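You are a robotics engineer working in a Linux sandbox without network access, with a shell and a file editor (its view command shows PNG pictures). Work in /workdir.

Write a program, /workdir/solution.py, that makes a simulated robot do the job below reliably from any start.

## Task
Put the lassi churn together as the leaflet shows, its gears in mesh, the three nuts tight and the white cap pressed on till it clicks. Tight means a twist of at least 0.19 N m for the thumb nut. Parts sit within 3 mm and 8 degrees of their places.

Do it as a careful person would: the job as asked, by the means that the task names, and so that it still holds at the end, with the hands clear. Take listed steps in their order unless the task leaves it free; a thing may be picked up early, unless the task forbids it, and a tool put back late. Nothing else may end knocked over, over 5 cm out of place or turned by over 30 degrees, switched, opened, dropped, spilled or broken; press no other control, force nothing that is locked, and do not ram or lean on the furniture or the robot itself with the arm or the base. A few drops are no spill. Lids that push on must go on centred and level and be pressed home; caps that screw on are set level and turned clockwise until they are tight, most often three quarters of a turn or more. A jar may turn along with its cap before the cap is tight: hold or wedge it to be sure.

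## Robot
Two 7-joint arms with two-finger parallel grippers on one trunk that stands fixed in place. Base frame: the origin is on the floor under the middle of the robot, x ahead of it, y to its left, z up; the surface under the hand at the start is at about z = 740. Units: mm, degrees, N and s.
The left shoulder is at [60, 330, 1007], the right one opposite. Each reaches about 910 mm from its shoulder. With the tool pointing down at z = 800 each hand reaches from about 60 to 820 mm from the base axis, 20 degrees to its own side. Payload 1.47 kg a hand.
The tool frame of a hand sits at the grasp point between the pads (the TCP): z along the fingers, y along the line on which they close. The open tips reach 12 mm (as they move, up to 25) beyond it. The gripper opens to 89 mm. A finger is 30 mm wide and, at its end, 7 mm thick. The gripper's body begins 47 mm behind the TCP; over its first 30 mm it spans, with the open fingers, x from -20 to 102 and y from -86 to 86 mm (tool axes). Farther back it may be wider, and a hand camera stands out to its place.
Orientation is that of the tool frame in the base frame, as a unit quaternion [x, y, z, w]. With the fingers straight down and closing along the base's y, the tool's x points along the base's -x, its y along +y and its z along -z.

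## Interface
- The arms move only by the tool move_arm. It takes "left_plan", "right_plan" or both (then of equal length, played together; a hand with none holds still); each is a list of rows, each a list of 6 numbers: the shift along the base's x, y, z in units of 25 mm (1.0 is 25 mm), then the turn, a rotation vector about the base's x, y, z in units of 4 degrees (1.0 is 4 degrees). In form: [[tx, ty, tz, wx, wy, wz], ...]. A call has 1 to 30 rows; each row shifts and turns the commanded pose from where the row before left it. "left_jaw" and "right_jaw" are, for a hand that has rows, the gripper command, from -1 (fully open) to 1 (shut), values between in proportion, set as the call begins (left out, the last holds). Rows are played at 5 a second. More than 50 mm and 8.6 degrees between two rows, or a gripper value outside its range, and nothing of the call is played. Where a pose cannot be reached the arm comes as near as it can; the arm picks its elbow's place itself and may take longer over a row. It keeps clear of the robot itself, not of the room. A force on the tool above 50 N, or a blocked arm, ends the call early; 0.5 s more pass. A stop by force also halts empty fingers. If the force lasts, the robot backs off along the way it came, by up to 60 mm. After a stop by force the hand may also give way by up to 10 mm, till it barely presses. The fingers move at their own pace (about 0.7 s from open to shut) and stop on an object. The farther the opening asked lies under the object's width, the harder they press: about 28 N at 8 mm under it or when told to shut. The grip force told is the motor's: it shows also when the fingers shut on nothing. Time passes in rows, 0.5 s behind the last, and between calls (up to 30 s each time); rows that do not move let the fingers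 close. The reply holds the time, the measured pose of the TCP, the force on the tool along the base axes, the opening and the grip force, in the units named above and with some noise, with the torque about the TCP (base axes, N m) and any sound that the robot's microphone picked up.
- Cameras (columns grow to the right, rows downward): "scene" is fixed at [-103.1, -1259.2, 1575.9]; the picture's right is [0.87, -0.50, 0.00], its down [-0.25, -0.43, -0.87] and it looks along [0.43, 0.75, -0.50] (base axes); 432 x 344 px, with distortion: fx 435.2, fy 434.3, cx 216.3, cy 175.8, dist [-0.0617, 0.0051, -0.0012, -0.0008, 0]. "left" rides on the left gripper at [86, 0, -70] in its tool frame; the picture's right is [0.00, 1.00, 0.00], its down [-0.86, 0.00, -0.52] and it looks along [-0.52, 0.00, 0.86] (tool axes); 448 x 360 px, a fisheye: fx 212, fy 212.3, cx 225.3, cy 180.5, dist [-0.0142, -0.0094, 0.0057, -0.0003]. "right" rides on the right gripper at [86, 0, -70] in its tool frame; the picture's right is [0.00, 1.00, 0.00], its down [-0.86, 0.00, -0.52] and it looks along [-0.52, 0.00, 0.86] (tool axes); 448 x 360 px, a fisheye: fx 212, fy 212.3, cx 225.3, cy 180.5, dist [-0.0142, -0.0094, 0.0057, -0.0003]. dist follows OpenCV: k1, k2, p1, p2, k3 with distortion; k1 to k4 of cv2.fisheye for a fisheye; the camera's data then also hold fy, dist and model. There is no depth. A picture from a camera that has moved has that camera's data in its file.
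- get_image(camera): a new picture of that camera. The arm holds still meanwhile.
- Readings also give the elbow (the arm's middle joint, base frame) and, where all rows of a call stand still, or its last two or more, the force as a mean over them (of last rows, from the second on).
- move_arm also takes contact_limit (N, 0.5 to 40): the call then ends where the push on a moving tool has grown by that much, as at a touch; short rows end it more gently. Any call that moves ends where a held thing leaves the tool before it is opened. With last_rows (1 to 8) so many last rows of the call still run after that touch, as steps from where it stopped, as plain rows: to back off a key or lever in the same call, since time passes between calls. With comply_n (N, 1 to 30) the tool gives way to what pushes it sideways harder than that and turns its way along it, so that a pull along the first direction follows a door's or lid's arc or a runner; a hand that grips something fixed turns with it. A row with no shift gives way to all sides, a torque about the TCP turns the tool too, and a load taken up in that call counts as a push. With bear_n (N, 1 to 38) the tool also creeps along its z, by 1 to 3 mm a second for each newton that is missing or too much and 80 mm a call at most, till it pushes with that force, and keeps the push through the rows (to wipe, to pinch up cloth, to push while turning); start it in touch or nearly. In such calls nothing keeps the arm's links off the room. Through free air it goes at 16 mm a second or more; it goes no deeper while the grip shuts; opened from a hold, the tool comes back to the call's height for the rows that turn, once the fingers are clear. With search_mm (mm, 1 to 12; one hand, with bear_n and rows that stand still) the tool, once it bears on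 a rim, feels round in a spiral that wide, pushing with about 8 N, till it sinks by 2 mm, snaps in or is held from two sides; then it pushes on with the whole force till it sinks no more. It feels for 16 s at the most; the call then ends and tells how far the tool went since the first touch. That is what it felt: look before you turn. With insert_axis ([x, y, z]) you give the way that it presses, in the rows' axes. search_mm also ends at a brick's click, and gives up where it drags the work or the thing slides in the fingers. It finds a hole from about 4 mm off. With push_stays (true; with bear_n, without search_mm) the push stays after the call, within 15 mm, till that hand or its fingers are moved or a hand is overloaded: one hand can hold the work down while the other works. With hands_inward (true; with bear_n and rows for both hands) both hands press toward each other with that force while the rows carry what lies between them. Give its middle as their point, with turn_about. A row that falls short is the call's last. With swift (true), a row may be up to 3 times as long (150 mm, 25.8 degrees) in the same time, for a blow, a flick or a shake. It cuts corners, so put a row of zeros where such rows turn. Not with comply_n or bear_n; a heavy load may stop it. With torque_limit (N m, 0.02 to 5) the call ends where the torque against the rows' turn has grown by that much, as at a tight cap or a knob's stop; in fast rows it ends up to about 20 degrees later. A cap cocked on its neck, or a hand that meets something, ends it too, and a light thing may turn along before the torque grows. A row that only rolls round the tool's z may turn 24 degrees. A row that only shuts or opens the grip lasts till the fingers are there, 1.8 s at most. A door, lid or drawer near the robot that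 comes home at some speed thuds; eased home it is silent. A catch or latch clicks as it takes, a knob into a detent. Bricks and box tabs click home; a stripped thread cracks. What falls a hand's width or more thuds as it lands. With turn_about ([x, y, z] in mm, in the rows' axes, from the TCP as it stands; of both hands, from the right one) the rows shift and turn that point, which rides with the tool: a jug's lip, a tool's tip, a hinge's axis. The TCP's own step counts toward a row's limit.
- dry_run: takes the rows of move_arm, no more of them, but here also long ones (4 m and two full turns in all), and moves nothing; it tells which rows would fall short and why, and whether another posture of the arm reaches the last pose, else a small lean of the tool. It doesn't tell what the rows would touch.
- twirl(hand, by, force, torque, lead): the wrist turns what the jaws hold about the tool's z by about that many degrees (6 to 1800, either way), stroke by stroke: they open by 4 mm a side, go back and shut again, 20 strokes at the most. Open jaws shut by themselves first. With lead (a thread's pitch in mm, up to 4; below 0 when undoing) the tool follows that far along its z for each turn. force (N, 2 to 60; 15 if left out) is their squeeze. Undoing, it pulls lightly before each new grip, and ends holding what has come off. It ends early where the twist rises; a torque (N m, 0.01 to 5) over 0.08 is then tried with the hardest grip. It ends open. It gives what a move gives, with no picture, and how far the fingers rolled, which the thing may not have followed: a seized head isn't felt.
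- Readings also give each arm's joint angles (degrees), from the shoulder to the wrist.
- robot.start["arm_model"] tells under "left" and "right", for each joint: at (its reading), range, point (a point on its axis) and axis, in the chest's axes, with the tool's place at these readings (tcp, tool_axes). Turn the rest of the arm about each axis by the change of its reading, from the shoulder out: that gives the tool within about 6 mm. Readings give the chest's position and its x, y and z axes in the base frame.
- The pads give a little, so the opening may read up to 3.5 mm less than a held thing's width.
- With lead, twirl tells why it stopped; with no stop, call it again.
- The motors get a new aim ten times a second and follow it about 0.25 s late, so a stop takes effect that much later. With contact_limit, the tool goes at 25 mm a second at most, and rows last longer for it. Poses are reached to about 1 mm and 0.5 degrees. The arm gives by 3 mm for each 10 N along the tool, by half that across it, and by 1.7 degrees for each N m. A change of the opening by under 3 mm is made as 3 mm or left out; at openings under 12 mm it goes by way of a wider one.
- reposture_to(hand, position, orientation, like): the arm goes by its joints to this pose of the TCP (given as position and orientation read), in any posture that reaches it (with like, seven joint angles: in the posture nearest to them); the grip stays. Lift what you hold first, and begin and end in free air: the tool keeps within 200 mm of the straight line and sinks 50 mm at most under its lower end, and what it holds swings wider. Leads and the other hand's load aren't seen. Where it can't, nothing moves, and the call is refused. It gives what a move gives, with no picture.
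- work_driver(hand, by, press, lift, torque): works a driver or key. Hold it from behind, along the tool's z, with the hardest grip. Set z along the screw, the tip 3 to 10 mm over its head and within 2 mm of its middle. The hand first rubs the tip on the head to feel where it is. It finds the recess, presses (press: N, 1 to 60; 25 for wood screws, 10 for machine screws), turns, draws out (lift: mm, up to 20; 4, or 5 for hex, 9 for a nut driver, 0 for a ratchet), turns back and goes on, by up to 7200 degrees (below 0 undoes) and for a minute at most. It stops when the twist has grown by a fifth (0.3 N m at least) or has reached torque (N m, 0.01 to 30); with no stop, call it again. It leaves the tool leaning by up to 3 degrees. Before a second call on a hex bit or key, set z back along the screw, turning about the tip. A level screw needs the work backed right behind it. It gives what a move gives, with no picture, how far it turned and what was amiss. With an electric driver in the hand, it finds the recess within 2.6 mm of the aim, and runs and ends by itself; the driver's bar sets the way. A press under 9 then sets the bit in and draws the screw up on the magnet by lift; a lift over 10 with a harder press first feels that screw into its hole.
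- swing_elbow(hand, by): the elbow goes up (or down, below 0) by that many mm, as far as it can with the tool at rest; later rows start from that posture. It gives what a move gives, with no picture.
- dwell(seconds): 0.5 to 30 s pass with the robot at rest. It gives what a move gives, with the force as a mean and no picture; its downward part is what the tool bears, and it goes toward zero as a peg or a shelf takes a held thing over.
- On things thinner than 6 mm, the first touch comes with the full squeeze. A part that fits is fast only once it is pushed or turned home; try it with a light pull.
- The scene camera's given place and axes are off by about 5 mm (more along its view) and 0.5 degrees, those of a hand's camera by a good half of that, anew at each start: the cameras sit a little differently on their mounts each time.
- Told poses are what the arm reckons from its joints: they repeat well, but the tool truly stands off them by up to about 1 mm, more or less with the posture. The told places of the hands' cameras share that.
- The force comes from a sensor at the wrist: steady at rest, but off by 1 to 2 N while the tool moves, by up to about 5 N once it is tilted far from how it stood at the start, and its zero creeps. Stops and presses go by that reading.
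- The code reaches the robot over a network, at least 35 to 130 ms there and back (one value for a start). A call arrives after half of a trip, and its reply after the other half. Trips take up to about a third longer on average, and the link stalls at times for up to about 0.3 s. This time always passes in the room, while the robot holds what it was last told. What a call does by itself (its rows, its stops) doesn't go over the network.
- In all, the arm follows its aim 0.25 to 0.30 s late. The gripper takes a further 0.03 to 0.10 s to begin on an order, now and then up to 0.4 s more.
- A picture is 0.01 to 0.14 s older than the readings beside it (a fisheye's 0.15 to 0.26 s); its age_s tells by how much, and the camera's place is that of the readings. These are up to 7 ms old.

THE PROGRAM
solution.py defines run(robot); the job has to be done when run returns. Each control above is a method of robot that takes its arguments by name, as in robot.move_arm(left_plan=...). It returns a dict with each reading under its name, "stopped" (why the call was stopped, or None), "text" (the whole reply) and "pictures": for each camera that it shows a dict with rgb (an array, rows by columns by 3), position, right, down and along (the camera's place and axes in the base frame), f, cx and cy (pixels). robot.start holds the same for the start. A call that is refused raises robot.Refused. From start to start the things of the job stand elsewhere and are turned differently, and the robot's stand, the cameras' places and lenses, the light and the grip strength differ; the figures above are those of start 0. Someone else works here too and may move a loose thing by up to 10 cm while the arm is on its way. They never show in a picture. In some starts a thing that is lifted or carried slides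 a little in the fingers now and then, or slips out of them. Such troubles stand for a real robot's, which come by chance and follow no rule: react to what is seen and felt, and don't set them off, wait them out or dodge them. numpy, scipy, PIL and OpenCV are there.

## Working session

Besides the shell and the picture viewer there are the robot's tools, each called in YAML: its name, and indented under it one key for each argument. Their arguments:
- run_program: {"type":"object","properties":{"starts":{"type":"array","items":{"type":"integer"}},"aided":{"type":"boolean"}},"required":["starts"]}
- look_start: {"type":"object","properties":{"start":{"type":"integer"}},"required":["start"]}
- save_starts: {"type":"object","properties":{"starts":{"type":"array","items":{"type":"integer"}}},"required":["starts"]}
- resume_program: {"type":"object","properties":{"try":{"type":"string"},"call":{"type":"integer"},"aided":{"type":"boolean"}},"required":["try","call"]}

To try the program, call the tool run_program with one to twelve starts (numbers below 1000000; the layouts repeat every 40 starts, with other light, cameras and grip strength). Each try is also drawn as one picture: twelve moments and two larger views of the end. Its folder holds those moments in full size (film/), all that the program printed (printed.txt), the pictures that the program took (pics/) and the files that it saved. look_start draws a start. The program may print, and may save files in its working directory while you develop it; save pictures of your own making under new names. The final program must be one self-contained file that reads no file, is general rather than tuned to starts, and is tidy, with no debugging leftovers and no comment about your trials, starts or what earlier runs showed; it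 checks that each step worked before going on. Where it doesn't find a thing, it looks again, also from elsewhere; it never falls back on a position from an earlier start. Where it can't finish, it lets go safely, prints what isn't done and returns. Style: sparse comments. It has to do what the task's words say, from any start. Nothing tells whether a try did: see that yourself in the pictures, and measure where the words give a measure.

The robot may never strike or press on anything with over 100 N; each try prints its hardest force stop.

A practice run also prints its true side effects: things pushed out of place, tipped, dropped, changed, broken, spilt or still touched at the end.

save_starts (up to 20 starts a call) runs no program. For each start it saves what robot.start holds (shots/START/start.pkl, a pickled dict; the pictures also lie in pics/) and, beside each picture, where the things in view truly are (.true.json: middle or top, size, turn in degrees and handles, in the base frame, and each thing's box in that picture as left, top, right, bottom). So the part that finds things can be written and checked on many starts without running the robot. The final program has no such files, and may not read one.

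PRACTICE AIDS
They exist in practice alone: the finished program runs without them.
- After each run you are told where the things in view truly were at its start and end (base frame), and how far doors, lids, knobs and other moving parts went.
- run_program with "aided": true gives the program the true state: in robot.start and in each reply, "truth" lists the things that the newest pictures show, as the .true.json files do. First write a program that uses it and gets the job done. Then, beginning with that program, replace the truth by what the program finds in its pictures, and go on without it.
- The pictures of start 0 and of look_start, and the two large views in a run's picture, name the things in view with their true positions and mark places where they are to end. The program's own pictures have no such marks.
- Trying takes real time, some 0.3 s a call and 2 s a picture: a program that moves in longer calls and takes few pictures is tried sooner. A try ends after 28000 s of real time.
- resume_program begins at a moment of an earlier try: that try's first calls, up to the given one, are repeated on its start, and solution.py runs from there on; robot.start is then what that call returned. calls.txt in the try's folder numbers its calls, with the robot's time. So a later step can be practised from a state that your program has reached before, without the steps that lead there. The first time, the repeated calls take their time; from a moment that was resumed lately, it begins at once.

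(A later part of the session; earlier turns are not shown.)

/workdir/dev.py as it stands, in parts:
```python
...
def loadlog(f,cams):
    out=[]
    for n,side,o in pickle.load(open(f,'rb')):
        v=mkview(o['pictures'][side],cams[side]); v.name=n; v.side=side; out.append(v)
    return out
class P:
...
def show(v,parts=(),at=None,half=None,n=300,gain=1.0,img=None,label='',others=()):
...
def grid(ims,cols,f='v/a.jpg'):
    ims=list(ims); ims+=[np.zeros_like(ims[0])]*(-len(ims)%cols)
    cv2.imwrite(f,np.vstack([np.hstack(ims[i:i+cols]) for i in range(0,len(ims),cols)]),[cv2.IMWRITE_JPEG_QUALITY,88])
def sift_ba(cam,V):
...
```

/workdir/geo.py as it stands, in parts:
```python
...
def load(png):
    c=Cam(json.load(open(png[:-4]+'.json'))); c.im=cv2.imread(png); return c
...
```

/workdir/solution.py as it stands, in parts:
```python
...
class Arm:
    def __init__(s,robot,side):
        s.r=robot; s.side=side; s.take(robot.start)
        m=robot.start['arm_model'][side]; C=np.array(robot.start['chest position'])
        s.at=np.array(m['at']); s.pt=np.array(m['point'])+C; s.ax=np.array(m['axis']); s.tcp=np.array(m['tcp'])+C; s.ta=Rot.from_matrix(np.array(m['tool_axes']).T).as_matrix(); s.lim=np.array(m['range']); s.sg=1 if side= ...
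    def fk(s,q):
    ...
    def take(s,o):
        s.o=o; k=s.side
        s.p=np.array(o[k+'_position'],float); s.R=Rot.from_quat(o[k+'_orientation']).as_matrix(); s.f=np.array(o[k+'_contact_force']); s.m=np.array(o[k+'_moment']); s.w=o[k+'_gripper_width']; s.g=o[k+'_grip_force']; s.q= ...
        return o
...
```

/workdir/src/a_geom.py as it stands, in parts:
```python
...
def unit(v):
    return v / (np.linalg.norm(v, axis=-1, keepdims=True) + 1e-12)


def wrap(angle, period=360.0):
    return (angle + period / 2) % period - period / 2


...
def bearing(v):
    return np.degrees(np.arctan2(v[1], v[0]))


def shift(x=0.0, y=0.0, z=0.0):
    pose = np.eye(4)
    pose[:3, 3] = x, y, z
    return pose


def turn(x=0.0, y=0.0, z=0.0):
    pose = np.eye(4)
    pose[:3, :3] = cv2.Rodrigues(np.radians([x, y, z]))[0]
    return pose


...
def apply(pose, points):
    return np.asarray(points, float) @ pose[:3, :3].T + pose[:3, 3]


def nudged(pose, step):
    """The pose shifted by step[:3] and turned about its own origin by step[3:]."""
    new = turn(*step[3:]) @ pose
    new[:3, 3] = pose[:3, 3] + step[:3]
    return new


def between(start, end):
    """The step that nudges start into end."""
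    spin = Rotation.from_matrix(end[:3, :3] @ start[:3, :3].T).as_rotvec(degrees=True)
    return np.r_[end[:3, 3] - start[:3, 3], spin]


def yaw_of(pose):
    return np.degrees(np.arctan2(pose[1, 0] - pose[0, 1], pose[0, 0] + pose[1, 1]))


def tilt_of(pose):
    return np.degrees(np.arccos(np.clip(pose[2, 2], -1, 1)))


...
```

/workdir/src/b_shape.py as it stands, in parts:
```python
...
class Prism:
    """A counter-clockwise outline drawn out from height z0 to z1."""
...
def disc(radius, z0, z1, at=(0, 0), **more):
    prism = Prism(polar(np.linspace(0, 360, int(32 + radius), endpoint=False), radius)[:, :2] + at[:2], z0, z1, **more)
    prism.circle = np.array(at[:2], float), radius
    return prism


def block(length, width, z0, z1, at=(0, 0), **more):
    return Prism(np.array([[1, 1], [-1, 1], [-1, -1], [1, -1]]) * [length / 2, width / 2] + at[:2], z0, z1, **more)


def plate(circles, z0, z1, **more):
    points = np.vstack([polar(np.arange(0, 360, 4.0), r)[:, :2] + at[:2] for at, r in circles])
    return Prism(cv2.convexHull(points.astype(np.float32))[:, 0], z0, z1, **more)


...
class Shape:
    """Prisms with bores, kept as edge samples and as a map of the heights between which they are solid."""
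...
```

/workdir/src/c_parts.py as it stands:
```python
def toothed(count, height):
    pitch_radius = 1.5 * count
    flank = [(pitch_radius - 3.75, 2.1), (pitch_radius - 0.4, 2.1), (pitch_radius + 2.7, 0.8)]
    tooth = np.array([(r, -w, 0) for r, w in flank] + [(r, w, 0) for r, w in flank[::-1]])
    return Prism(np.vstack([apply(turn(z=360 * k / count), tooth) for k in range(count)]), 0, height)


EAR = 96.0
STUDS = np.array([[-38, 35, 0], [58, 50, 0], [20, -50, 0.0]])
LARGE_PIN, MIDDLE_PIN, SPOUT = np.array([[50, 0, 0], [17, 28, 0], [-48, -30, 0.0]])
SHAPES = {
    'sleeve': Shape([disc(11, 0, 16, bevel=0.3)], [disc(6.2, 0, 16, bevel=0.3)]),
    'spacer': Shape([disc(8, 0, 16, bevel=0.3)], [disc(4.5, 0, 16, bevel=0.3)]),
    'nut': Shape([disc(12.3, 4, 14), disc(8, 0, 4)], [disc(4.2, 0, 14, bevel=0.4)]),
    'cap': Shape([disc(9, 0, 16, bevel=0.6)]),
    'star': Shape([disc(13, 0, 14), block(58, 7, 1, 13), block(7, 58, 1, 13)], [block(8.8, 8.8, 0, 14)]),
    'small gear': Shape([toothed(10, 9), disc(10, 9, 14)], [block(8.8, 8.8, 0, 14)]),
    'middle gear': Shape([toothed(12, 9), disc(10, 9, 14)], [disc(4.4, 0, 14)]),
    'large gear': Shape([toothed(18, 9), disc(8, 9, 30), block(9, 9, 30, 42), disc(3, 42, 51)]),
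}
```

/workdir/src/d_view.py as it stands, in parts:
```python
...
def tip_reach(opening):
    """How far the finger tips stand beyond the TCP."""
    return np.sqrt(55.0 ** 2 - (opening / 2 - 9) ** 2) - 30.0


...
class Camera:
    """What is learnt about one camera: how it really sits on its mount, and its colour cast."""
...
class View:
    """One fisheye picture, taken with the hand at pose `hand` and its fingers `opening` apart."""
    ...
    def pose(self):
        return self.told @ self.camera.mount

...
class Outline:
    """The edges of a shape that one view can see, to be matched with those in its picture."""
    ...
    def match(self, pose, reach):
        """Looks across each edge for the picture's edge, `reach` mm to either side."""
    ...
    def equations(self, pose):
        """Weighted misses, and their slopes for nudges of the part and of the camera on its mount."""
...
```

View /workdir/v/a.jpg

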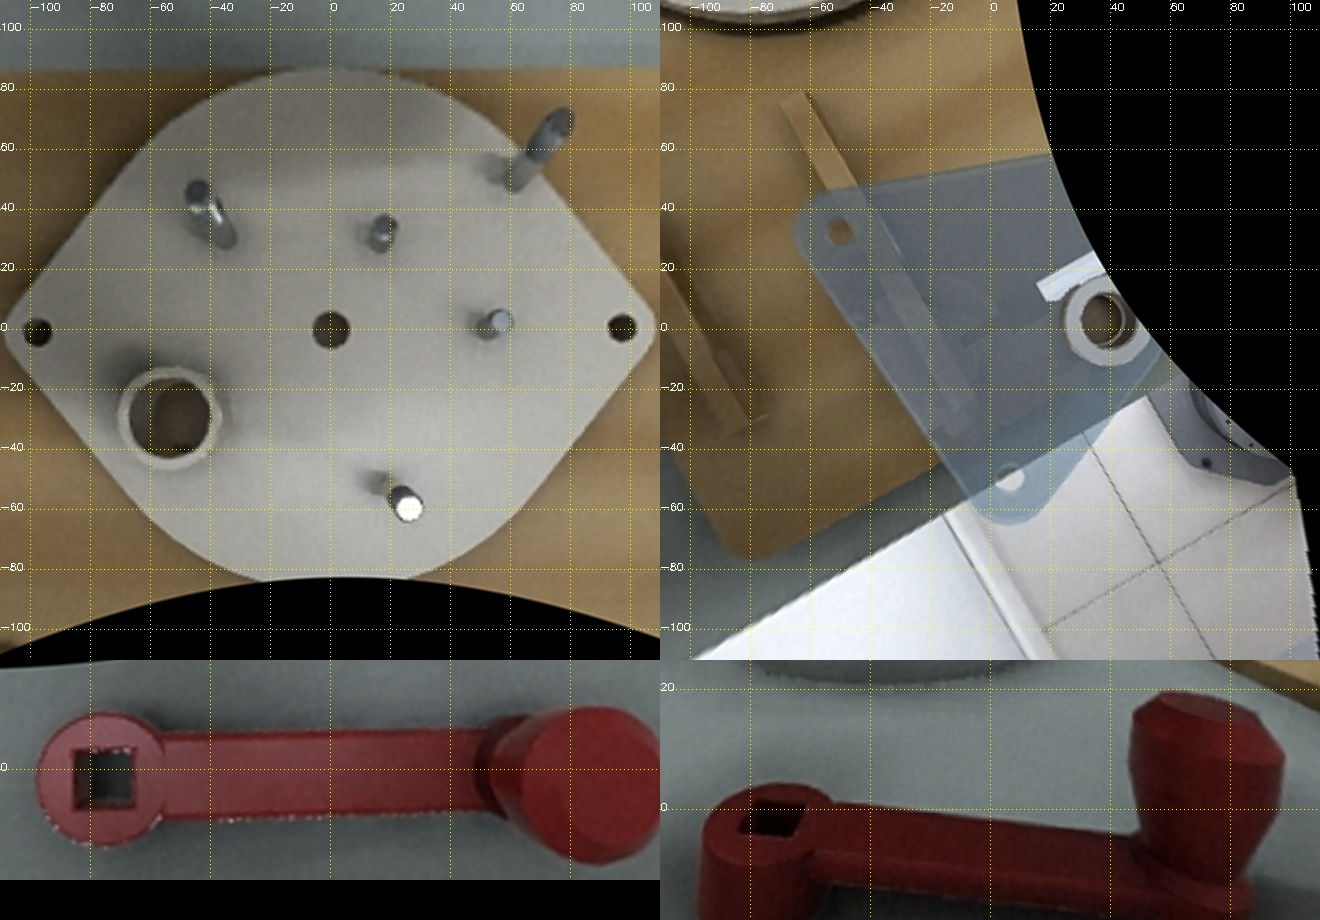

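```bash
cd /workdir; python3 - <<'E'
s=open('src/c_parts.py').read()
s=s.replace("STUDS = np.array([[-38, 35, 0], [58, 50, 0], [20, -50, 0.0]])","STUDS = np.array([[-35, 31, 0], [61, 49, 0], [21, -51, 0.0]])")
s=s.replace("[[50, 0, 0], [17, 28, 0], [-48, -30, 0.0]]","[[52, 0, 0], [16.7, 28.8, 0], [-49, -27, 0.0]]")
s=s.replace("disc(3, 42, 51)]),\n","""disc(3, 42, 51)]),
    'deck': Shape([plate([((0, 0), 85), ((EAR, 0), 10), ((-EAR, 0), 10)], -6, 0), disc(16, 0, 14, SPOUT)]
                  + [disc(4, 0, 32, at, bevel=0.6, plain=False) for at in STUDS]
                  + [disc(4, 0, 13, at, bevel=0.8, plain=False) for at in (LARGE_PIN, MIDDLE_PIN)],
                  [disc(6.2, -6, 0), disc(4.6, -6, 0, (EAR, 0)), disc(4.6, -6, 0, (-EAR, 0)), disc(12, -6, 14, SPOUT)], pitch=2.0),
    'cover': Shape([plate([(at - LARGE_PIN, 14) for at in STUDS] + [((0, 0), 20)], 0, 4, plain=False), disc(14, 4, 16)],
                   [disc(4.6, 0, 4, at - LARGE_PIN, plain=False) for at in STUDS] + [disc(8.6, 0, 16)], pitch=1.6),
    'crank': Shape([disc(11, 0, 12), block(70, 14, 7, 12, (35, 0)), disc(8, 7, 12, (70, 0)), disc(10, 24, 38, (70, 0), bevel=1.2), disc(8, 12, 24, (70, 0))],
                   [block(9.8, 9.8, 0, 12)]),
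    'pot': Shape([disc(82, 0, 88), block(24, 24, 84, 88, (93, 0)), block(24, 24, 84, 88, (-93, 0)),
                  disc(4, 88, 97, (EAR, 0), bevel=1), disc(4, 88, 97, (-EAR, 0), bevel=1)], [disc(80, 3, 88)], pitch=2.0),
    'bearing': Shape([disc(9, 3, 20)], [disc(4.3, 3, 20, bevel=0.4)]),
    'shaft': Shape([disc(4, 0, 17), disc(9, 17, 20), block(8, 8, 20, 98)]),
""")
open('src/c_parts.py','w').write(s)
E
cat > cadfit.py <<'E'
from dev import *
def cadfit(cam,views,parts,slack,iters=(2,1.5,1,1,.7,.7,.5,.5),maxd=330,vslack=.5):
    told=[v.told.copy() for v in views]; exp={n:p.pose.copy() for n,p in parts.items()}
    acc={n:np.zeros((len(p.shape.solids)+len(p.shape.bores),5)) for n,p in parts.items()}
    for reach in iters:
        off={};N=6+3*len(views); pri=[4]*3+[.4]*3+[vslack]*(3*len(views)); cur=list(between(np.eye(4),cam.mount))+[x for v,t in zip(views,told) for x in (v.told-t)[:3,3]]
        for n,p in parts.items():
            off[n]=N; N+=6+acc[n].size; pri+=list(slack[n]); cur+=list(between(exp[n],p.pose))+list(acc[n].ravel())
            for k,s in enumerate(list(p.shape.solids)+list(p.shape.bores)):
                free=3 if np.linalg.norm(s.outline.mean(0))>12 and len(s.outline)<60 else .001
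                pri+=[free,free,1,1,1]
        H=np.diag(1/np.square(pri)); g=-H@np.array(cur)
        for n,p in parts.items():
            pr=list(p.shape.solids)+list(p.shape.bores); rims=[s.rim(.3) for s in pr]
            for vi,v in enumerate(views):
                if np.linalg.norm(v.pose[:3,3]-p.pose[:3,3])>maxd: continue
                o=Outline(p.shape,p.pose,v,None,[q for q in parts.values() if q is not p and q.shape.radius>100])
                if len(o.points)<10: continue
                o.match(p.pose,reach); J,m=o.equations(p.pose); J*=2;m*=2
                D=[np.linalg.norm(o.points[:,None,:2]-r[0],axis=2) for r in rims]
                k=np.argmin([d.min(1)+np.maximum(0,np.maximum(s.z0-o.points[:,2],o.points[:,2]-s.z1)) for d,s in zip(D,pr)],axis=0)
                A=np.zeros((len(m),N)); A[:,:6]=J[:,6:]; A[:,6+3*vi:9+3*vi]=-J[:,:3]; A[:,off[n]:off[n]+6]=J[:,:6]; Jl=J[:,:3]@p.pose[:3,:3]
                for j,s in enumerate(pr):
                    w=k==j; b=off[n]+6+5*j; out=rims[j][1][D[j][w].argmin(1)][:,::-1]*[1,-1]; z=o.points[w,2]
                    A[w,b:b+2]=Jl[w,:2]; A[w,b+2]=(Jl[w,:2]*out).sum(1); A[w,b+3]=Jl[w,2]*(abs(z-s.z0-s.bevel)<.01); A[w,b+4]=Jl[w,2]*(abs(z-s.z1+s.bevel)<.01)
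                H+=A.T@A; g+=A.T@m
        x=np.linalg.solve(H,g); cam.mount=cam.mount@nudged(np.eye(4),x[:6])
        for vi,v in enumerate(views): v.told[:3,3]+=x[6+3*vi:9+3*vi]
        for n,p in parts.items():
            p.pose=nudged(p.pose,x[off[n]:off[n]+6]); d=x[off[n]+6:off[n]+6+acc[n].size].reshape(-1,5); acc[n]+=d
            for s,e in zip(list(p.shape.solids)+list(p.shape.bores),d):
                t=unit(np.roll(s.outline,-1,0)-s.outline); t0=np.roll(t,1,0); nn=((t+t0)/(1+(t*t0).sum(1))[:,None])[:,::-1]*[1,-1]
                s.outline=s.outline+e[:2]+nn*e[2]
                if s.circle: s.circle=(s.circle[0]+e[:2],s.circle[1]+e[2])
            acc[n][:,3:]-=d[:,3:]; p.dz=d[:,3:]
            p.shape=Shape(p.shape.solids,p.shape.bores,p.shape.pitch)
    print('mount',between(np.eye(4),cam.mount),'view off sd',np.std([(v.told-t)[:3,3] for v,t in zip(views,told)],axis=0))
    for n,p in parts.items():
        print(n,p.pose[:3,3],round(yaw_of(p.pose),1),round(tilt_of(p.pose),1))
        for s,a,dz in zip(list(p.shape.solids)+list(p.shape.bores),acc[n],p.dz): print('    ',('disc',s.circle[0],round(float(s.circle[1]),2)) if s.circle else ('poly grow',a[:3]),'z',np.array([s.z0,s.z1])+dz)
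    return [(v.told-t)[:3,3] for v,t in zip(views,told)]
def multi(p,views,slack,r=3,reaches=(2,1)):
    p.pose=max((fit(p.shape,shift(x,y)@p.pose,views,slack,reaches=reaches) for x in (-r,0,r) for y in (-r,0,r)),key=lambda a:a[1])[0]
E
cat > cad3.py <<'E'
from cadfit import *
cams=dict(left=Camera(),right=Camera())
V=loadlog('runs/005_start32/log.pkl',cams); W=loadlog('runs/007_start32/log.pkl',cams)
cams['right'].mount=nudged(np.eye(4),np.array([4.1,-.4,6,-.25,.35,.15])); cams['left'].mount=pickle.load(open('cad2.pkl','rb'))
ims=[]
if 'r' in sys.argv[1]:
    T={'sleeve':(394,-230,750,0),'small gear':(500,-168.5,750,83),'middle gear':(580,-250,750,-90),'large gear':(573,-319,750,-86),'spacer':(481,-244,750,0),'nut':(448,-127,750,0),'cap':(466,-316,750,0),'star':(731,-275,740,44)}
    parts={n:P(SHAPES[n],shift(*t[:3])@turn(z=t[3])) for n,t in T.items()}
    R=V[:25]; cadfit(cams['right'],R,parts,{n:[3,3,.01,.01,.01,3] for n in parts},maxd=250)
    ims+=[show(v,[p],gain=1.4,n=250) for n,p in parts.items() for v in R[12:] if v.name==n.split()[0]]
if 'l' in sys.argv[1]:
    L=V[25:41]+W[:8]
    parts=dict(deck=P(SHAPES['deck'],shift(601,314,762)@turn(z=-90.6)),cover=P(SHAPES['cover'],shift(398,340,758)@turn(z=-120)@shift(38,2,-2)),
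      crank=P(SHAPES['crank'],shift(413,56,756)@turn(z=83)@turn(y=6)@shift(-34.5,0,-19)),pot=P(SHAPES['pot'],shift(597,-2,740)@turn(z=-90)),bearing=P(SHAPES['bearing'],shift(597,-2,740)))
    multi(parts['cover'],V[31:36],[9,9,5,9,9,9],reaches=(3,2,1))
    sl=dict(deck=[3,3,3,.01,.01,3],cover=[3]*6,crank=[3]*6,pot=[3,3,.01,.01,.01,3],bearing=[3,3,.01,.01,.01,.01])
    o=cadfit(cams['left'],L,parts,sl,maxd=260)
    pickle.dump((cams['left'].mount,{n:p.pose for n,p in parts.items()}),open('cad3.pkl','wb'))
    for n,vs in dict(deck=[V[30]],cover=[V[31],V[35]],crank=[V[39]]).items(): ims+=[show(v,[parts[n]],gain=1.3,n=400,half=parts[n].shape.radius*.85) for v in vs]
    ims+=[show(W[7],[parts['pot']],[597,93,830],30,400,1.5),show(W[4],[parts['bearing']],None,None,400,1.5)]
grid(ims,6 if 'r' in sys.argv[1] else 3)
E
python3 cad3.py r; cp v/a.jpg v/b.jpg; python3 cad3.py l
```

```text
mount [ 3.55 -1.5   7.29 -0.44  0.37  0.34] view off sd [0.75 0.63 0.67]
sleeve [ 392.98 -229.1   750.  ] 0.5 0.0
     ('disc', array([0., 0.]), 11.17) z [-0.84 15.42]
     ('disc', array([-0., -0.]), 5.82) z [ 0.04 15.48]
small gear [ 500.33 -167.49  750.  ] 82.9 0.0
     ('poly grow', array([ 0.  , -0.  , -0.09])) z [-0.14  9.07]
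     ('disc', array([0., 0.]), 9.51) z [ 8.89 13.63]
     ('poly grow', array([-0.  ,  0.  , -0.09])) z [-0.5  13.66]
middle gear [ 580.54 -249.8   750.  ] -90.1 0.0
     ('poly grow', array([ 0.  ,  0.  , -0.13])) z [0.05 9.08]
     ('disc', array([-0.,  0.]), 9.42) z [ 9.19 13.64]
     ('disc', array([-0., -0.]), 4.28) z [ 0.16 13.8 ]
large gear [ 573.27 -319.37  750.  ] -85.9 0.0
     ('poly grow', array([-0.  ,  0.  , -0.07])) z [0.1  9.16]
     ('disc', array([ 0., -0.]), 7.84) z [ 9.51 30.32]
     ('poly grow', array([-0.  , -0.  , -0.63])) z [30.18 42.12]
     ('disc', array([ 0., -0.]), 2.74) z [42.21 50.82]
spacer [ 480.73 -243.44  750.  ] -2.2 0.0
     ('disc', array([ 0., -0.]), 7.9) z [-0.57 15.71]
     ('disc', array([-0.,  0.]), 4.24) z [-0.1 15.8]
nut [ 447.64 -125.47  750.  ] 1.0 0.0
     ('disc', array([0., 0.]), 11.97) z [ 3.74 13.55]
     ('disc', array([ 0., -0.]), 7.54) z [-0.17  4.  ]
     ('disc', array([-0., -0.]), 3.66) z [ 0.29 13.81]
cap [ 470.18 -317.66  750.  ] 2.0 0.0
     ('disc', array([ 0., -0.]), 8.42) z [-0.46 15.42]
star [ 732.5  -275.57  740.  ] 43.4 0.0
     ('disc', array([0., 0.]), 11.98) z [ 0.48 13.7 ]
     ('poly grow', array([-0.  , -0.  , -0.38])) z [ 1.05 13.13]
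     ('poly grow', array([-0. ,  0. , -0.2])) z [ 1.23 13.06]
     ('poly grow', array([ 0.  , -0.  ,  0.08])) z [ 0.85 13.94]
mount [-0.01  1.22  2.81  0.11  0.27 -0.03] view off sd [0.49 0.4  0.61]
deck [601.3  314.5  762.54] -90.7 0.0
     ('poly grow', array([0.  , 0.  , 0.76])) z [-5.31 -0.22]
     ('disc', array([-48.24, -28.35]), 15.44) z [ 0.   13.99]
     ('disc', array([-34.1 ,  30.33]), 3.88) z [-0.65 32.08]
     ('disc', array([60.56, 48.28]), 3.94) z [-0.64 32.18]
     ('disc', array([ 20.1 , -52.43]), 3.71) z [-0.54 32.17]
     ('disc', array([51.25, -0.01]), 3.66) z [-0.7  13.34]
     ('disc', array([16.59, 29.18]), 3.85) z [-0.4  13.22]
     ('disc', array([-0., -0.]), 5.91) z [-5.2  -0.19]
     ('disc', array([95.69, -0.08]), 4.21) z [-5.56 -0.28]
     ('disc', array([-95.84,   0.05]), 4.27) z [-5.7  -0.34]
     ('disc', array([-48.44, -28.25]), 11.86) z [-5.37 14.18]
cover [380.37 306.99 754.42] -119.6 4.9
     ('poly grow', array([ 0.  , -0.  ,  0.49])) z [-0.19  3.99]
     ('disc', array([-0.,  0.]), 13.91) z [ 3.45 15.82]
     ('disc', array([-86.5 ,  30.55]), 4.3) z [0.51 4.23]
     ('disc', array([ 8.38, 48.65]), 4.03) z [0.97 4.18]
     ('disc', array([-31.33, -52.09]), 4.54) z [-0.59  4.07]
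     ('disc', array([-0.,  0.]), 8.62) z [-0.33 15.85]
crank [410.02  20.04 742.32] 83.6 6.6
     ('disc', array([ 0., -0.]), 10.49) z [ 0.34 11.75]
     ('poly grow', array([-0.06,  0.01, -0.14])) z [ 7.64 11.73]
     ('disc', array([69.65,  0.11]), 8.76) z [ 7.25 12.  ]
     ('disc', array([69.44, -0.18]), 10.42) z [23.89 38.02]
     ('disc', array([70.,  0.]), 8.0) z [12. 24.]
     ('poly grow', array([-0. ,  0. , -0.5])) z [-0.5  12.06]
pot [597.75  -2.09 740.  ] -90.1 0.0
     ('disc', array([ 0., -0.]), 81.82) z [ 0.36 87.64]
     ('poly grow', array([0.1 , 0.73, 0.11])) z [83.77 88.07]
     ('poly grow', array([-0.54, -0.54, -0.2 ])) z [83.76 87.44]
     ('disc', array([96.48,  0.85]), 4.15) z [87.34 96.72]
     ('disc', array([-96.14,  -1.13]), 4.11) z [88.44 96.77]
     ('disc', array([-0.,  0.]), 80.82) z [ 2.88 87.94]
bearing [597.47  -2.27 740.  ] -0.0 0.0
     ('disc', array([0., 0.]), 9.82) z [ 4.75 19.85]
     ('disc', array([-0., -0.]), 3.62) z [ 4.28 19.43]
```

View /workdir/v/a.jpg

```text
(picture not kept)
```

View /workdir/v/b.jpg

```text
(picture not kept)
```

```bash
cd /workdir
cat > src/c_parts.py <<'E'
# ---------------------------------------------------------------- the churn

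def toothed(count, height):
    pitch_radius = 1.5 * count
    flank = [(pitch_radius - 3.85, 2.0), (pitch_radius - 0.4, 2.0), (pitch_radius + 2.6, 0.72)]
    tooth = np.array([(r, -w, 0) for r, w in flank] + [(r, w, 0) for r, w in flank[::-1]])
    return Prism(np.vstack([apply(turn(z=360 * k / count), tooth) for k in range(count)]), 0, height)


EARS = np.array([[95, 0, 0], [-95, 0, 0.0]])
STUDS = np.array([[-34, 30, 0], [60, 48, 0], [20, -52, 0.0]])
LARGE_PIN, MIDDLE_PIN, SPOUT = np.array([[51.3, 0, 0], [16.5, 28.8, 0], [-48, -28, 0.0]])
RIM = 88.0
SHAPES = {
    'pot': Shape([disc(82, 0, RIM)] + [block(24, 24, 82, 86, 0.98 * at) for at in EARS]
                 + [disc(4, 86, 97, at, bevel=1) for at in EARS], [disc(80, 3, RIM)], pitch=2.0),
    'bearing': Shape([disc(10, 3, 24)], [disc(3.8, 3, 24)]),
    'shaft': Shape([disc(3.5, 0, 17), disc(9, 17, 20), block(8, 8, 20, 98)]),
    'star': Shape([disc(12, 0, 14), block(58, 6.4, 1, 13), block(6.4, 58, 1, 13)], [block(8.8, 8.8, 0, 14)]),
    'sleeve': Shape([disc(11, 0, 16, bevel=0.4)], [disc(6, 0, 16, bevel=0.3)]),
    'deck': Shape([plate([((0, 0), 85)] + [(at, 11) for at in EARS], -5, 0), disc(15.2, 0, 14, SPOUT)]
                  + [disc(3.9, 0, 32, at, bevel=0.6, plain=False) for at in STUDS]
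                  + [disc(3.9, 0, 13, at, bevel=0.8, plain=False) for at in (LARGE_PIN, MIDDLE_PIN)],
                  [disc(6, -5, 0), disc(11.9, -5, 14, SPOUT)] + [disc(4.3, -5, 0, at) for at in EARS], pitch=2.0),
    'small gear': Shape([toothed(10, 9), disc(9.5, 9, 14, bevel=0.2)], [block(8.6, 8.6, 0, 14)]),
    'middle gear': Shape([toothed(12, 9), disc(9.5, 9, 14, bevel=0.2)], [disc(4.3, 0, 14)]),
    'large gear': Shape([toothed(18, 9), disc(8, 9, 30), block(8, 8, 30, 42), disc(2.9, 42, 51, bevel=0.4)]),
    'spacer': Shape([disc(8, 0, 16, bevel=0.3)], [disc(4.4, 0, 16, bevel=0.2)]),
    'cover': Shape([plate([(at - LARGE_PIN, 14) for at in STUDS] + [((0, 0), 20)], 0, 4, plain=False), disc(14, 4, 16)],
                   [disc(4.4, 0, 4, at - LARGE_PIN, plain=False) for at in STUDS] + [disc(8.5, 0, 16)], pitch=1.6),
    'nut': Shape([disc(12.1, 4, 14, bevel=0.2), disc(7.5, 0, 4)], [disc(3.7, 0, 14, bevel=0.4)]),
    'crank': Shape([disc(10.5, 0, 12), block(70, 14, 7, 12, (35, 0)), disc(8.5, 7, 38, (69, 0))], [block(8.8, 8.8, 0, 12)]),
    'cap': Shape([disc(8.6, 0, 15, bevel=0.7)]),
}


E
cat > src/g_arm.py <<'E'
# ---------------------------------------------------------------- the arms

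class Mishap(Exception):
    """A step did not work out; it may be tried again."""


def pointing(heading, pitch=0.0):
    """Tool orientation with the fingers down and the camera looking along the heading; pitch lowers the camera."""
    return turn(z=heading) @ turn(y=180 - pitch)


def heading_of(tool):
    return yaw_of(tool @ turn(y=180))


class Arm:
    def __init__(self, robot, side):
        self.robot, self.side = robot, side
        self.camera = Camera()
        model = robot.start['arm_model'][side]
        chest = shift(*robot.start['chest position'])
        chest[:3, :3] = Rotation.from_matrix(np.transpose(robot.start['chest axes'])).as_matrix()
        self.pivots, self.axes = apply(chest, model['point']), unit(np.array(model['axis']) @ chest[:3, :3].T)
        self.model_joints, self.limits = np.array(model['at']), np.array(model['range'])
        self.model_tool = chest @ shift(*model['tcp'])
        self.model_tool[:3, :3] = chest[:3, :3] @ Rotation.from_matrix(np.transpose(model['tool_axes'])).as_matrix()
        self.shoulder = self.pivots[1]
        self.read(robot.start)
        self.aim = self.pose

    def read(self, reply):
        side = self.side
        self.pose = shift(*reply[side + '_position'])
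        self.pose[:3, :3] = Rotation.from_quat(reply[side + '_orientation']).as_matrix()
        self.force, self.moment = np.array(reply[side + '_contact_force']), np.array(reply[side + '_moment'])
        self.opening, self.joints = reply[side + '_gripper_width'], np.array(reply[side + '_joint angles'])
        self.text, self.stopped = reply['text'], reply['stopped']
        return self.stopped

    def forward(self, joints):
        """Tool pose, and each joint's pivot and axis, at these joint angles."""
        chain, pivots, axes = np.eye(4), [], []
        for pivot, axis, angle in zip(self.pivots, self.axes, joints - self.model_joints):
            pivots.append(apply(chain, pivot))
            axes.append(chain[:3, :3] @ axis)
            link = turn(*axis * angle)
            link[:3, 3] = pivot - link[:3, :3] @ pivot
            chain = chain @ link
        return chain @ self.model_tool, np.array(pivots), np.array(axes)

    def posture(self, tool, roll_room=12.0):
        """Elbow-up joint angles for a tool pose; None if they are near a limit, a stretched arm or a flipped wrist."""
        outward = bearing(apply(tool, [0, 0, -247]) - self.shoulder)
        sense = np.sign(self.axes[0, 2])
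        joints = np.array([sense * outward, 25, 0, 100, 0, 55, sense * (180 - (heading_of(tool) - outward) % 360)])
        for _ in range(16):
            reached, pivots, axes = self.forward(joints)
            error = between(reached, tool) / [5, 5, 5, 1, 1, 1]
            if np.linalg.norm(error) < 0.1:
                joints[6] = wrap(joints[6])
                easy = 22 < joints[3] < 168 and 14 < joints[5] < 160 and abs(joints[4]) < 120
                return joints if easy and abs(joints[6]) < self.limits[6, 1] - roll_room else None
            slopes = np.r_[np.radians(np.cross(axes, reached[:3, 3] - pivots).T) / 5, axes.T]
            slopes[:, 2] = 0
            step = slopes.T @ np.linalg.solve(slopes @ slopes.T + 1e-4 * np.eye(6), error)
            joints = joints + step * min(1, 25 / abs(step).max())
        return None

    def play(self, steps, opening=None, **options):
        """Runs rows given in mm and degrees; tells why they were stopped, if they were."""
        order = {self.side + '_plan': (np.array(steps, float) / [25, 25, 25, 4, 4, 4]).tolist()}
        if opening is not None:
            order[self.side + '_jaw'] = float(np.clip(1 - opening / 44.5, -1, 1))
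        start = self.aim
        self.read(self.robot.move_arm(**order, **options))
        for step in steps:
            self.aim = nudged(self.aim, np.array(step, float))
        if set(options) - {'contact_limit'} or self.stopped and not options:
            self.aim = self.pose
        elif self.stopped:
            way = between(start, self.aim)
            self.aim = nudged(start, way * (between(start, self.pose) @ way) / (way @ way + 1e-9))
        return self.stopped

    def move(self, goal, pace=30.0, spin=8.0, rest=0, **options):
        """Goes straight to a pose, `pace` mm and `spin` degrees a row at most."""
        way = between(self.aim, goal)
        count = int(np.ceil(max(np.linalg.norm(way[:3]) / pace, np.linalg.norm(way[3:]) / spin, 1)))
        steps = [way / count] * count + [np.zeros(6)] * rest
        for first in range(0, len(steps), 30):
            if self.play(steps[first:first + 30], **options):
                break
        return self.stopped

    def swing(self, goal):
        """Goes to a pose by the joints, ending elbow up."""
        joints = self.posture(goal, roll_room=3)
        if joints is None:
            raise Mishap(f'the {self.side} arm cannot reach {goal[:3, 3].round()}')
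        self.read(self.robot.reposture_to(hand=self.side, position=goal[:3, 3].tolist(), like=joints.tolist(),
                                          orientation=Rotation.from_matrix(goal[:3, :3]).as_quat().tolist()))
        self.aim = self.pose if self.stopped else goal
        return self.stopped

    def set_fingers(self, opening):
        self.play(np.zeros((4, 6)), opening)

    def look(self):
        self.play(np.zeros((2, 6)))
        picture = self.robot.get_image(camera=self.side)['pictures'][self.side]
        return View(picture, self.camera, self.pose, self.opening)


E
cat > build.sh <<'E'
#!/bin/bash
# build.sh [extra files...]
cd /workdir; cat src/[a-y]_*.py "$@" > solution.py; python3 -m py_compile solution.py
E
chmod +x build.sh; mkdir -p exp; cat > exp/common.py <<'E'
import pickle
np.set_printoptions(precision=1,suppress=True,linewidth=170)
LOG=[]
def extra(A): return ' | '.join(l for l in A.text.split('\n') if not l.startswith(('left_','right_','chest','time_s','left joints','right joints')))
def st(A,tag): print(tag,A.pose[:3,3],'hd',round(heading_of(A.pose),1),'F',A.force,'M',A.moment.round(2).tolist(),'w',A.opening,extra(A)[:330])
def truth(robot,*names):
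    for t in robot.dwell(seconds=.5).get('truth',[]):
        if any(n in t['name'] for n in names): print('   T',t['name'],t['centre'],t['yaw'],t['tilt'],t['foot_top_z'])
def snap(A,name):
    A.play(np.zeros((2,6))); o=A.robot.get_image(camera=A.side); o['hand']=A.pose; o['w']=A.opening; LOG.append((name,A.side,o)); pickle.dump(LOG,open('log.pkl','wb'))
def over(A,x,y,hd,z=950):
    if A.pose[2,3]<z-5: A.move(shift(z=z-A.aim[2,3])@A.aim)
    A.swing(shift(x,y,z)@pointing(hd))
def toz(A,z,**k): return A.move(shift(z=z-A.aim[2,3])@A.aim,**k)
def pick(A,x,y,ztip,hd,w,name,more=16):
    over(A,x,y,hd); z=ztip+tip_reach(w); toz(A,z+25,opening=w+more); toz(A,z,pace=5,contact_limit=3); A.set_fingers(0); st(A,'pick '+name); toz(A,z+30,pace=8,rest=2); st(A,' lifted')
E
cat > exp/e1.py <<'E'
def run(robot):
    L=Arm(robot,'left'); R=Arm(robot,'right')
    L.swing(shift(400,400,1000)@pointing(90))
    pick(R,660,-170,836,90,8,'shaft')
    over(R,597.4,-2.1,90,960); toz(R,880); snap(R,'shaft')
    toz(R,845,pace=2,contact_limit=3); st(R,'shaft down'); truth(robot,'shaft')
    if R.pose[2,3]>866:
        R.play(np.zeros((3,6)),bear_n=5,search_mm=3); st(R,'search')
    R.set_fingers(25); toz(R,890); snap(R,'shaft free'); truth(robot,'shaft','pot')
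    pick(R,731.3,-275,743,44+45+180,45,'star',20)
    snap(R,'star'); truth(robot,'star')
    over(R,597.4,-2.1,135); toz(R,875); snap(R,'star'); truth(robot,'star')
    for dx,dy in ((0,0),(1,0),(0,-1),(2,0),(0,2)):
        R.move(shift(597.4+dx,-2.1+dy,875)@pointing(135)); toz(R,850,pace=2,contact_limit=3); st(R,f'star {dx} {dy}'); toz(R,875,pace=5); truth(robot,'shaft')
    toz(R,850,pace=2,contact_limit=3); R.play(np.zeros((3,6)),bear_n=4,search_mm=4); st(R,'search'); truth(robot,'shaft','star')
E
./build.sh exp/common.py exp/e1.py
```

```text
(no output)
```

run_program:
  starts: [32]
  aided: true

```text
start 32: the program ran to its end; ended at 102 s after 56 calls; force stops 0; side effects: churn whisk is still touched; picture: runs/009_start32/film.png
truly, at the start (base frame, mm): churn pot middle [597.0, -2.0, 788.0], turned -90.0 degrees; whisk shaft middle [660.0, -170.0, 801.0], turned -90.0 degrees; whisk star middle [731.0, -275.0, 747.0], turned 44.0 degrees; whisk star middle [735.0, -386.0, 747.0], turned 145.0 degrees; whisk sleeve middle [394.0, -230.0, 758.0], turned -9.0 degrees; gear deck middle [601.0, 314.0, 772.0], turned -91.0 degrees; small gear middle [500.0, -168.0, 757.0], turned 83.0 degrees; middle gear middle [580.0, -250.0, 757.0], turned -90.0 degrees; large gear middle [573.0, -319.0, 776.0], turned -86.0 degrees; cover spacer middle [481.0, -244.0, 758.0], turned 23.0 degrees; cover spacer middle [510.0, -379.0, 758.0], turned 82.0 degrees; cover spacer middle [403.0, -380.0, 758.0], turned 90.0 degrees; gear cover middle [398.0, 340.0, 765.0], turned -120.0 degrees; churn crank middle [413.0, 56.0, 756.0], turned 83.0 degrees; thumb nut middle [386.0, -120.0, 749.0], turned -72.0 degrees; thumb nut middle [448.0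, -127.0, 757.0], turned -116.0 degrees
truly, at the end (base frame, mm): churn pot middle [597.0, -2.0, 789.0], turned -90.0 degrees; whisk shaft middle [597.0, -2.0, 795.0], turned -90.0 degrees; whisk star middle [596.0, -2.0, 777.0], turned -90.0 degrees; whisk star middle [738.0, -386.0, 747.0], turned 143.0 degrees; whisk sleeve middle [396.0, -230.0, 758.0], turned -9.0 degrees; gear deck middle [601.0, 314.0, 772.0], turned -91.0 degrees; small gear middle [504.0, -169.0, 757.0], turned 83.0 degrees; middle gear middle [582.0, -250.0, 757.0], turned -90.0 degrees; large gear middle [576.0, -319.0, 776.0], turned -86.0 degrees; cover spacer middle [483.0, -244.0, 758.0], turned 23.0 degrees; cover spacer middle [512.0, -379.0, 758.0], turned 82.0 degrees; cover spacer middle [405.0, -380.0, 758.0], turned 90.0 degrees; gear cover middle [398.0, 340.0, 765.0], turned -120.0 degrees; churn crank middle [413.0, 56.0, 756.0], turned 83.0 degrees; thumb nut middle [386.0, -121.0, 749.0], turned -71.0 degrees; thumb nut middle [451.0, -127.0, 757.0], turned -116.0 degrees
pick shaft [ 660.2 -169.9  860.5] hd 89.8 F [ 0.1 -0.1  0.3] M [0.0, -0.03, 0.01] w 8.0 
 lifted [ 659.8 -170.   891. ] hd 89.8 F [ 0.  0. -1.] M [0.0, 0.0, 0.0] w 8.0 
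shaft down [597.9  -2.2 854.7] hd 90.0 F [ 0.1 -0.4  0. ] M [0.06, 0.0, 0.01] w 8.0 stopped in row 16 (right hand): the force on the tool changed by as much as was asked; the commanded pose now lies on the row's line, as far along as the tool got
   T whisk shaft [598.0, -2.0, 795.0] -90.0 0 [745.0, 844.0]
   T churn pot [597.0, -2.0, 789.0] -90.0 0 [740.0, 837.0]
   T whisk shaft [597.0, -2.0, 795.0] -90.0 0 [746.0, 844.0]
pick star [ 732.5 -274.7  774. ] hd -91.0 F [0.5 0.  4.8] M [0.04, 0.13, -0.01] w 39.0 
 lifted [ 730.8 -275.1  796.4] hd -91.0 F [ 0.  -0.1 -0.2] M [0.02, -0.01, 0.0] w 39.0 
   T whisk star [731.0, -275.0, 769.0] 44.0 0 [762.0, 777.0]
   T whisk star [738.0, -386.0, 747.0] 143.0 0 [740.0, 754.0]
   T whisk star [597.0, -1.0, 848.0] -90.0 0 [841.0, 855.0]
   T whisk star [738.0, -386.0, 747.0] 143.0 0 [740.0, 754.0]
star 0 0 [597.9  -1.9 850. ] hd 135.2 F [ 0.  -0.1 -0.1] M [0.01, -0.01, 0.0] w 39.0 
   T whisk shaft [597.0, -2.0, 795.0] -90.0 0 [746.0, 844.0]
star 1 0 [598.5  -2.  850.2] hd 135.2 F [-0.1 -0.1 -0.3] M [0.01, 0.0, 0.0] w 39.0 
   T whisk shaft [597.0, -2.0, 795.0] -90.0 0 [746.0, 844.0]
star 0 -1 [597.5  -3.1 850.5] hd 135.2 F [-0.1 -0.1 -0.1] M [0.02, -0.02, 0.01] w 39.0 
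   T whisk shaft [597.0, -2.0, 795.0] -90.0 0 [746.0, 844.0]
star 2 0 [599.4  -2.  850.7] hd 135.2 F [-0.2 -0.2 -0.4] M [0.04, -0.02, 0.01] w 39.0 
   T whisk shaft [598.0, -2.0, 795.0] -90.0 0 [746.0, 844.0]
star 0 2 [597.5   0.1 851.5] hd 135.2 F [-0.1 -0.1 -0.1] M [-0.01, -0.02, 0.01] w 39.0 
   T whisk shaft [598.0, -2.0, 795.0] -90.0 0 [745.0, 844.0]
search [596.1  -2.7 804. ] hd 135.0 F [ 0.9 -0.6  0.6] M [-0.01, -0.02, 0.01] w 39.0 the right tool went since the first touch: [-1.8, -0.9, 0.1] | stopped in row 3 (right hand): it sank and bears again, or is held from two sides; the commanded pose is now the measured one
   T whisk shaft [597.0, -2.0, 795.0] -90.0 1 [745.0, 844.0]
   T whisk star [596.0, -2.0, 777.0] -90.0 1 [770.0, 785.0]
   T whisk star [738.0, -386.0, 747.0] 143.0 0 [740.0, 754.0]
```

```bash
cd /workdir
cat > exp/e2.py <<'E'
def run(robot):
    L=Arm(robot,'left'); R=Arm(robot,'right')
    for dx,dy,a in ((0,0,0),(1,0,0),(0,-1,0),(0,0,4),(0,0,10),(-2,0,0),(0,2,0),(3,0,0)):
        toz(R,884,pace=10); R.move(shift(597.4+dx,-2.1+dy,884)@pointing(135+a)); toz(R,866,pace=1,contact_limit=2); print('star',dx,dy,a,R.pose[:3,3],R.force,bool(R.stopped))
        if R.stopped:
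            R.play(np.zeros((3,6)),bear_n=2,search_mm=4); st(R,'  search')
        truth(robot,'shaft')
    toz(R,884,pace=10); R.move(shift(597.4,-2.1,884)@pointing(135)); snap(R,'star'); toz(R,796,pace=3,contact_limit=2); st(R,'down')
    if R.stopped and R.pose[2,3]>860:
        R.play(np.zeros((3,6)),bear_n=2,search_mm=4); st(R,'  search')
    R.set_fingers(52); toz(R,900); snap(R,'star in'); truth(robot,'shaft','star')
E
./build.sh exp/common.py exp/e2.py
```

```text
(no output)
```

resume_program:
  try: "runs/009_start32"
  call: 55
  aided: true

```text
start 32: the program ran to its end; ended at 250 s after 48 calls; force stops 0; side effects: none; picture: runs/010_start32/film.png
truly, at the start (base frame, mm): churn pot middle [597.0, -2.0, 788.0], turned -90.0 degrees; whisk shaft middle [660.0, -170.0, 801.0], turned -90.0 degrees; whisk star middle [731.0, -275.0, 747.0], turned 44.0 degrees; whisk star middle [735.0, -386.0, 747.0], turned 145.0 degrees; whisk sleeve middle [394.0, -230.0, 758.0], turned -9.0 degrees; gear deck middle [601.0, 314.0, 772.0], turned -91.0 degrees; small gear middle [500.0, -168.0, 757.0], turned 83.0 degrees; middle gear middle [580.0, -250.0, 757.0], turned -90.0 degrees; large gear middle [573.0, -319.0, 776.0], turned -86.0 degrees; cover spacer middle [481.0, -244.0, 758.0], turned 23.0 degrees; cover spacer middle [510.0, -379.0, 758.0], turned 82.0 degrees; cover spacer middle [403.0, -380.0, 758.0], turned 90.0 degrees; gear cover middle [398.0, 340.0, 765.0], turned -120.0 degrees; churn crank middle [413.0, 56.0, 756.0], turned 83.0 degrees; thumb nut middle [386.0, -120.0, 749.0], turned -72.0 degrees; thumb nut middle [448.0, -127.0, 757.0], turned -116.0 degrees
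truly, at the end (base frame, mm): churn pot middle [597.0, -2.0, 789.0], turned -90.0 degrees; whisk shaft middle [597.0, -2.0, 795.0], turned -9.0 degrees; whisk star middle [595.0, -2.0, 846.0], turned -99.0 degrees; whisk star middle [738.0, -386.0, 747.0], turned 143.0 degrees; whisk sleeve middle [396.0, -230.0, 758.0], turned -9.0 degrees; gear deck middle [601.0, 314.0, 772.0], turned -91.0 degrees; small gear middle [504.0, -169.0, 757.0], turned 83.0 degrees; middle gear middle [582.0, -250.0, 757.0], turned -90.0 degrees; large gear middle [576.0, -319.0, 776.0], turned -86.0 degrees; cover spacer middle [483.0, -244.0, 758.0], turned 23.0 degrees; cover spacer middle [512.0, -379.0, 758.0], turned 82.0 degrees; cover spacer middle [405.0, -380.0, 758.0], turned 90.0 degrees; gear cover middle [398.0, 340.0, 765.0], turned -120.0 degrees; churn crank middle [413.0, 56.0, 756.0], turned 83.0 degrees; thumb nut middle [386.0, -121.0, 749.0], turned -71.0 degrees; thumb nut middle [451.0, -127.0, 757.0], turned -116.0 degrees
star 0 0 0 [597.4  -1.9 865.7] [-0.2 -0.3 -0.2] False
   T whisk shaft [597.0, -2.0, 795.0] -90.0 0 [745.0, 844.0]
star 1 0 0 [598.2  -2.1 875.3] [-0.1 -0.1  0. ] True
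  search [598.5  -1.4 831.3] hd 135.0 F [ 0.  -0.2 -0.4] M [0.0, 0.01, 0.01] w 39.0 the right tool went since the first touch: [0.0, 0.5, -44.2]
   T whisk shaft [598.0, -2.0, 795.0] -90.0 2 [745.0, 845.0]
star 0 -1 0 [597.3  -3.1 866.6] [-0.1 -0.2 -0.1] False
   T whisk shaft [598.0, -2.0, 795.0] -90.0 0 [745.0, 844.0]
star 0 0 4 [597.1  -2.5 866.5] [ 0.  -0.1  0. ] False
   T whisk shaft [597.0, -2.0, 795.0] -90.0 0 [745.0, 844.0]
star 0 0 10 [598.1  -2.2 875.6] [ 0.  -0.2  0.4] True
  search [599.2  -1.1 830.7] hd 145.0 F [ 0.1 -0.2  0. ] M [0.02, 0.03, 0.01] w 39.0 the right tool went since the first touch: [1.1, 0.9, -44.8]
   T whisk shaft [599.0, -1.0, 795.0] -81.0 2 [745.0, 845.0]
star -2 0 0 [595.6  -1.6 875.6] [0.3 0.  0.7] True
  search [597.2  -5.9 876.3] hd 135.1 F [0.3 0.5 2.3] M [0.02, -0.01, 0.01] w 39.0 the right tool went since the first touch: [1.6, -4.3, 0.6]
   T whisk shaft [597.0, -4.0, 795.0] -71.0 2 [745.0, 845.0]
star 0 2 0 [597.6  -0.  877.8] [-0.1  0.   0.4] True
  search [598.5  -3.7 876.6] hd 135.0 F [-0.3  0.3  2.3] M [0.05, -0.06, 0.0] w 39.0 the right tool went since the first touch: [0.7, -3.7, -1.3]
   T whisk shaft [598.0, -3.0, 795.0] -56.0 0 [745.0, 844.0]
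star 3 0 0 [600.1  -2.3 877.6] [-0.2  0.1  0.8] True
  search [599.5  -4.2 877.6] hd 134.4 F [ 0.  -0.6  3.2] M [0.03, 0.03, 0.01] w 39.0 the right tool went since the first touch: [-0.7, -1.8, 0.0]
   T whisk shaft [597.0, -2.0, 795.0] -38.0 1 [745.0, 844.0]
down [597.6  -1.9 876.3] hd 135.4 F [-0.1 -0.2  0.1] M [0.03, -0.01, 0.01] w 39.0 stopped in row 4 (right hand): the force on the tool changed by as much as was asked; the commanded pose now lies on the row's line, as far along as the tool got
  search [594.4  -1.7 875.4] hd 135.4 F [ 0.1 -0.8  1. ] M [0.02, -0.03, 0.0] w 39.0 the right tool went since the first touch: [-2.9, 0.9, -0.9]
   T whisk shaft [597.0, -2.0, 795.0] -9.0 0 [746.0, 844.0]
   T whisk star [595.0, -2.0, 846.0] -99.0 21 [828.0, 863.0]
   T whisk star [738.0, -386.0, 747.0] 143.0 0 [740.0, 754.0]
```

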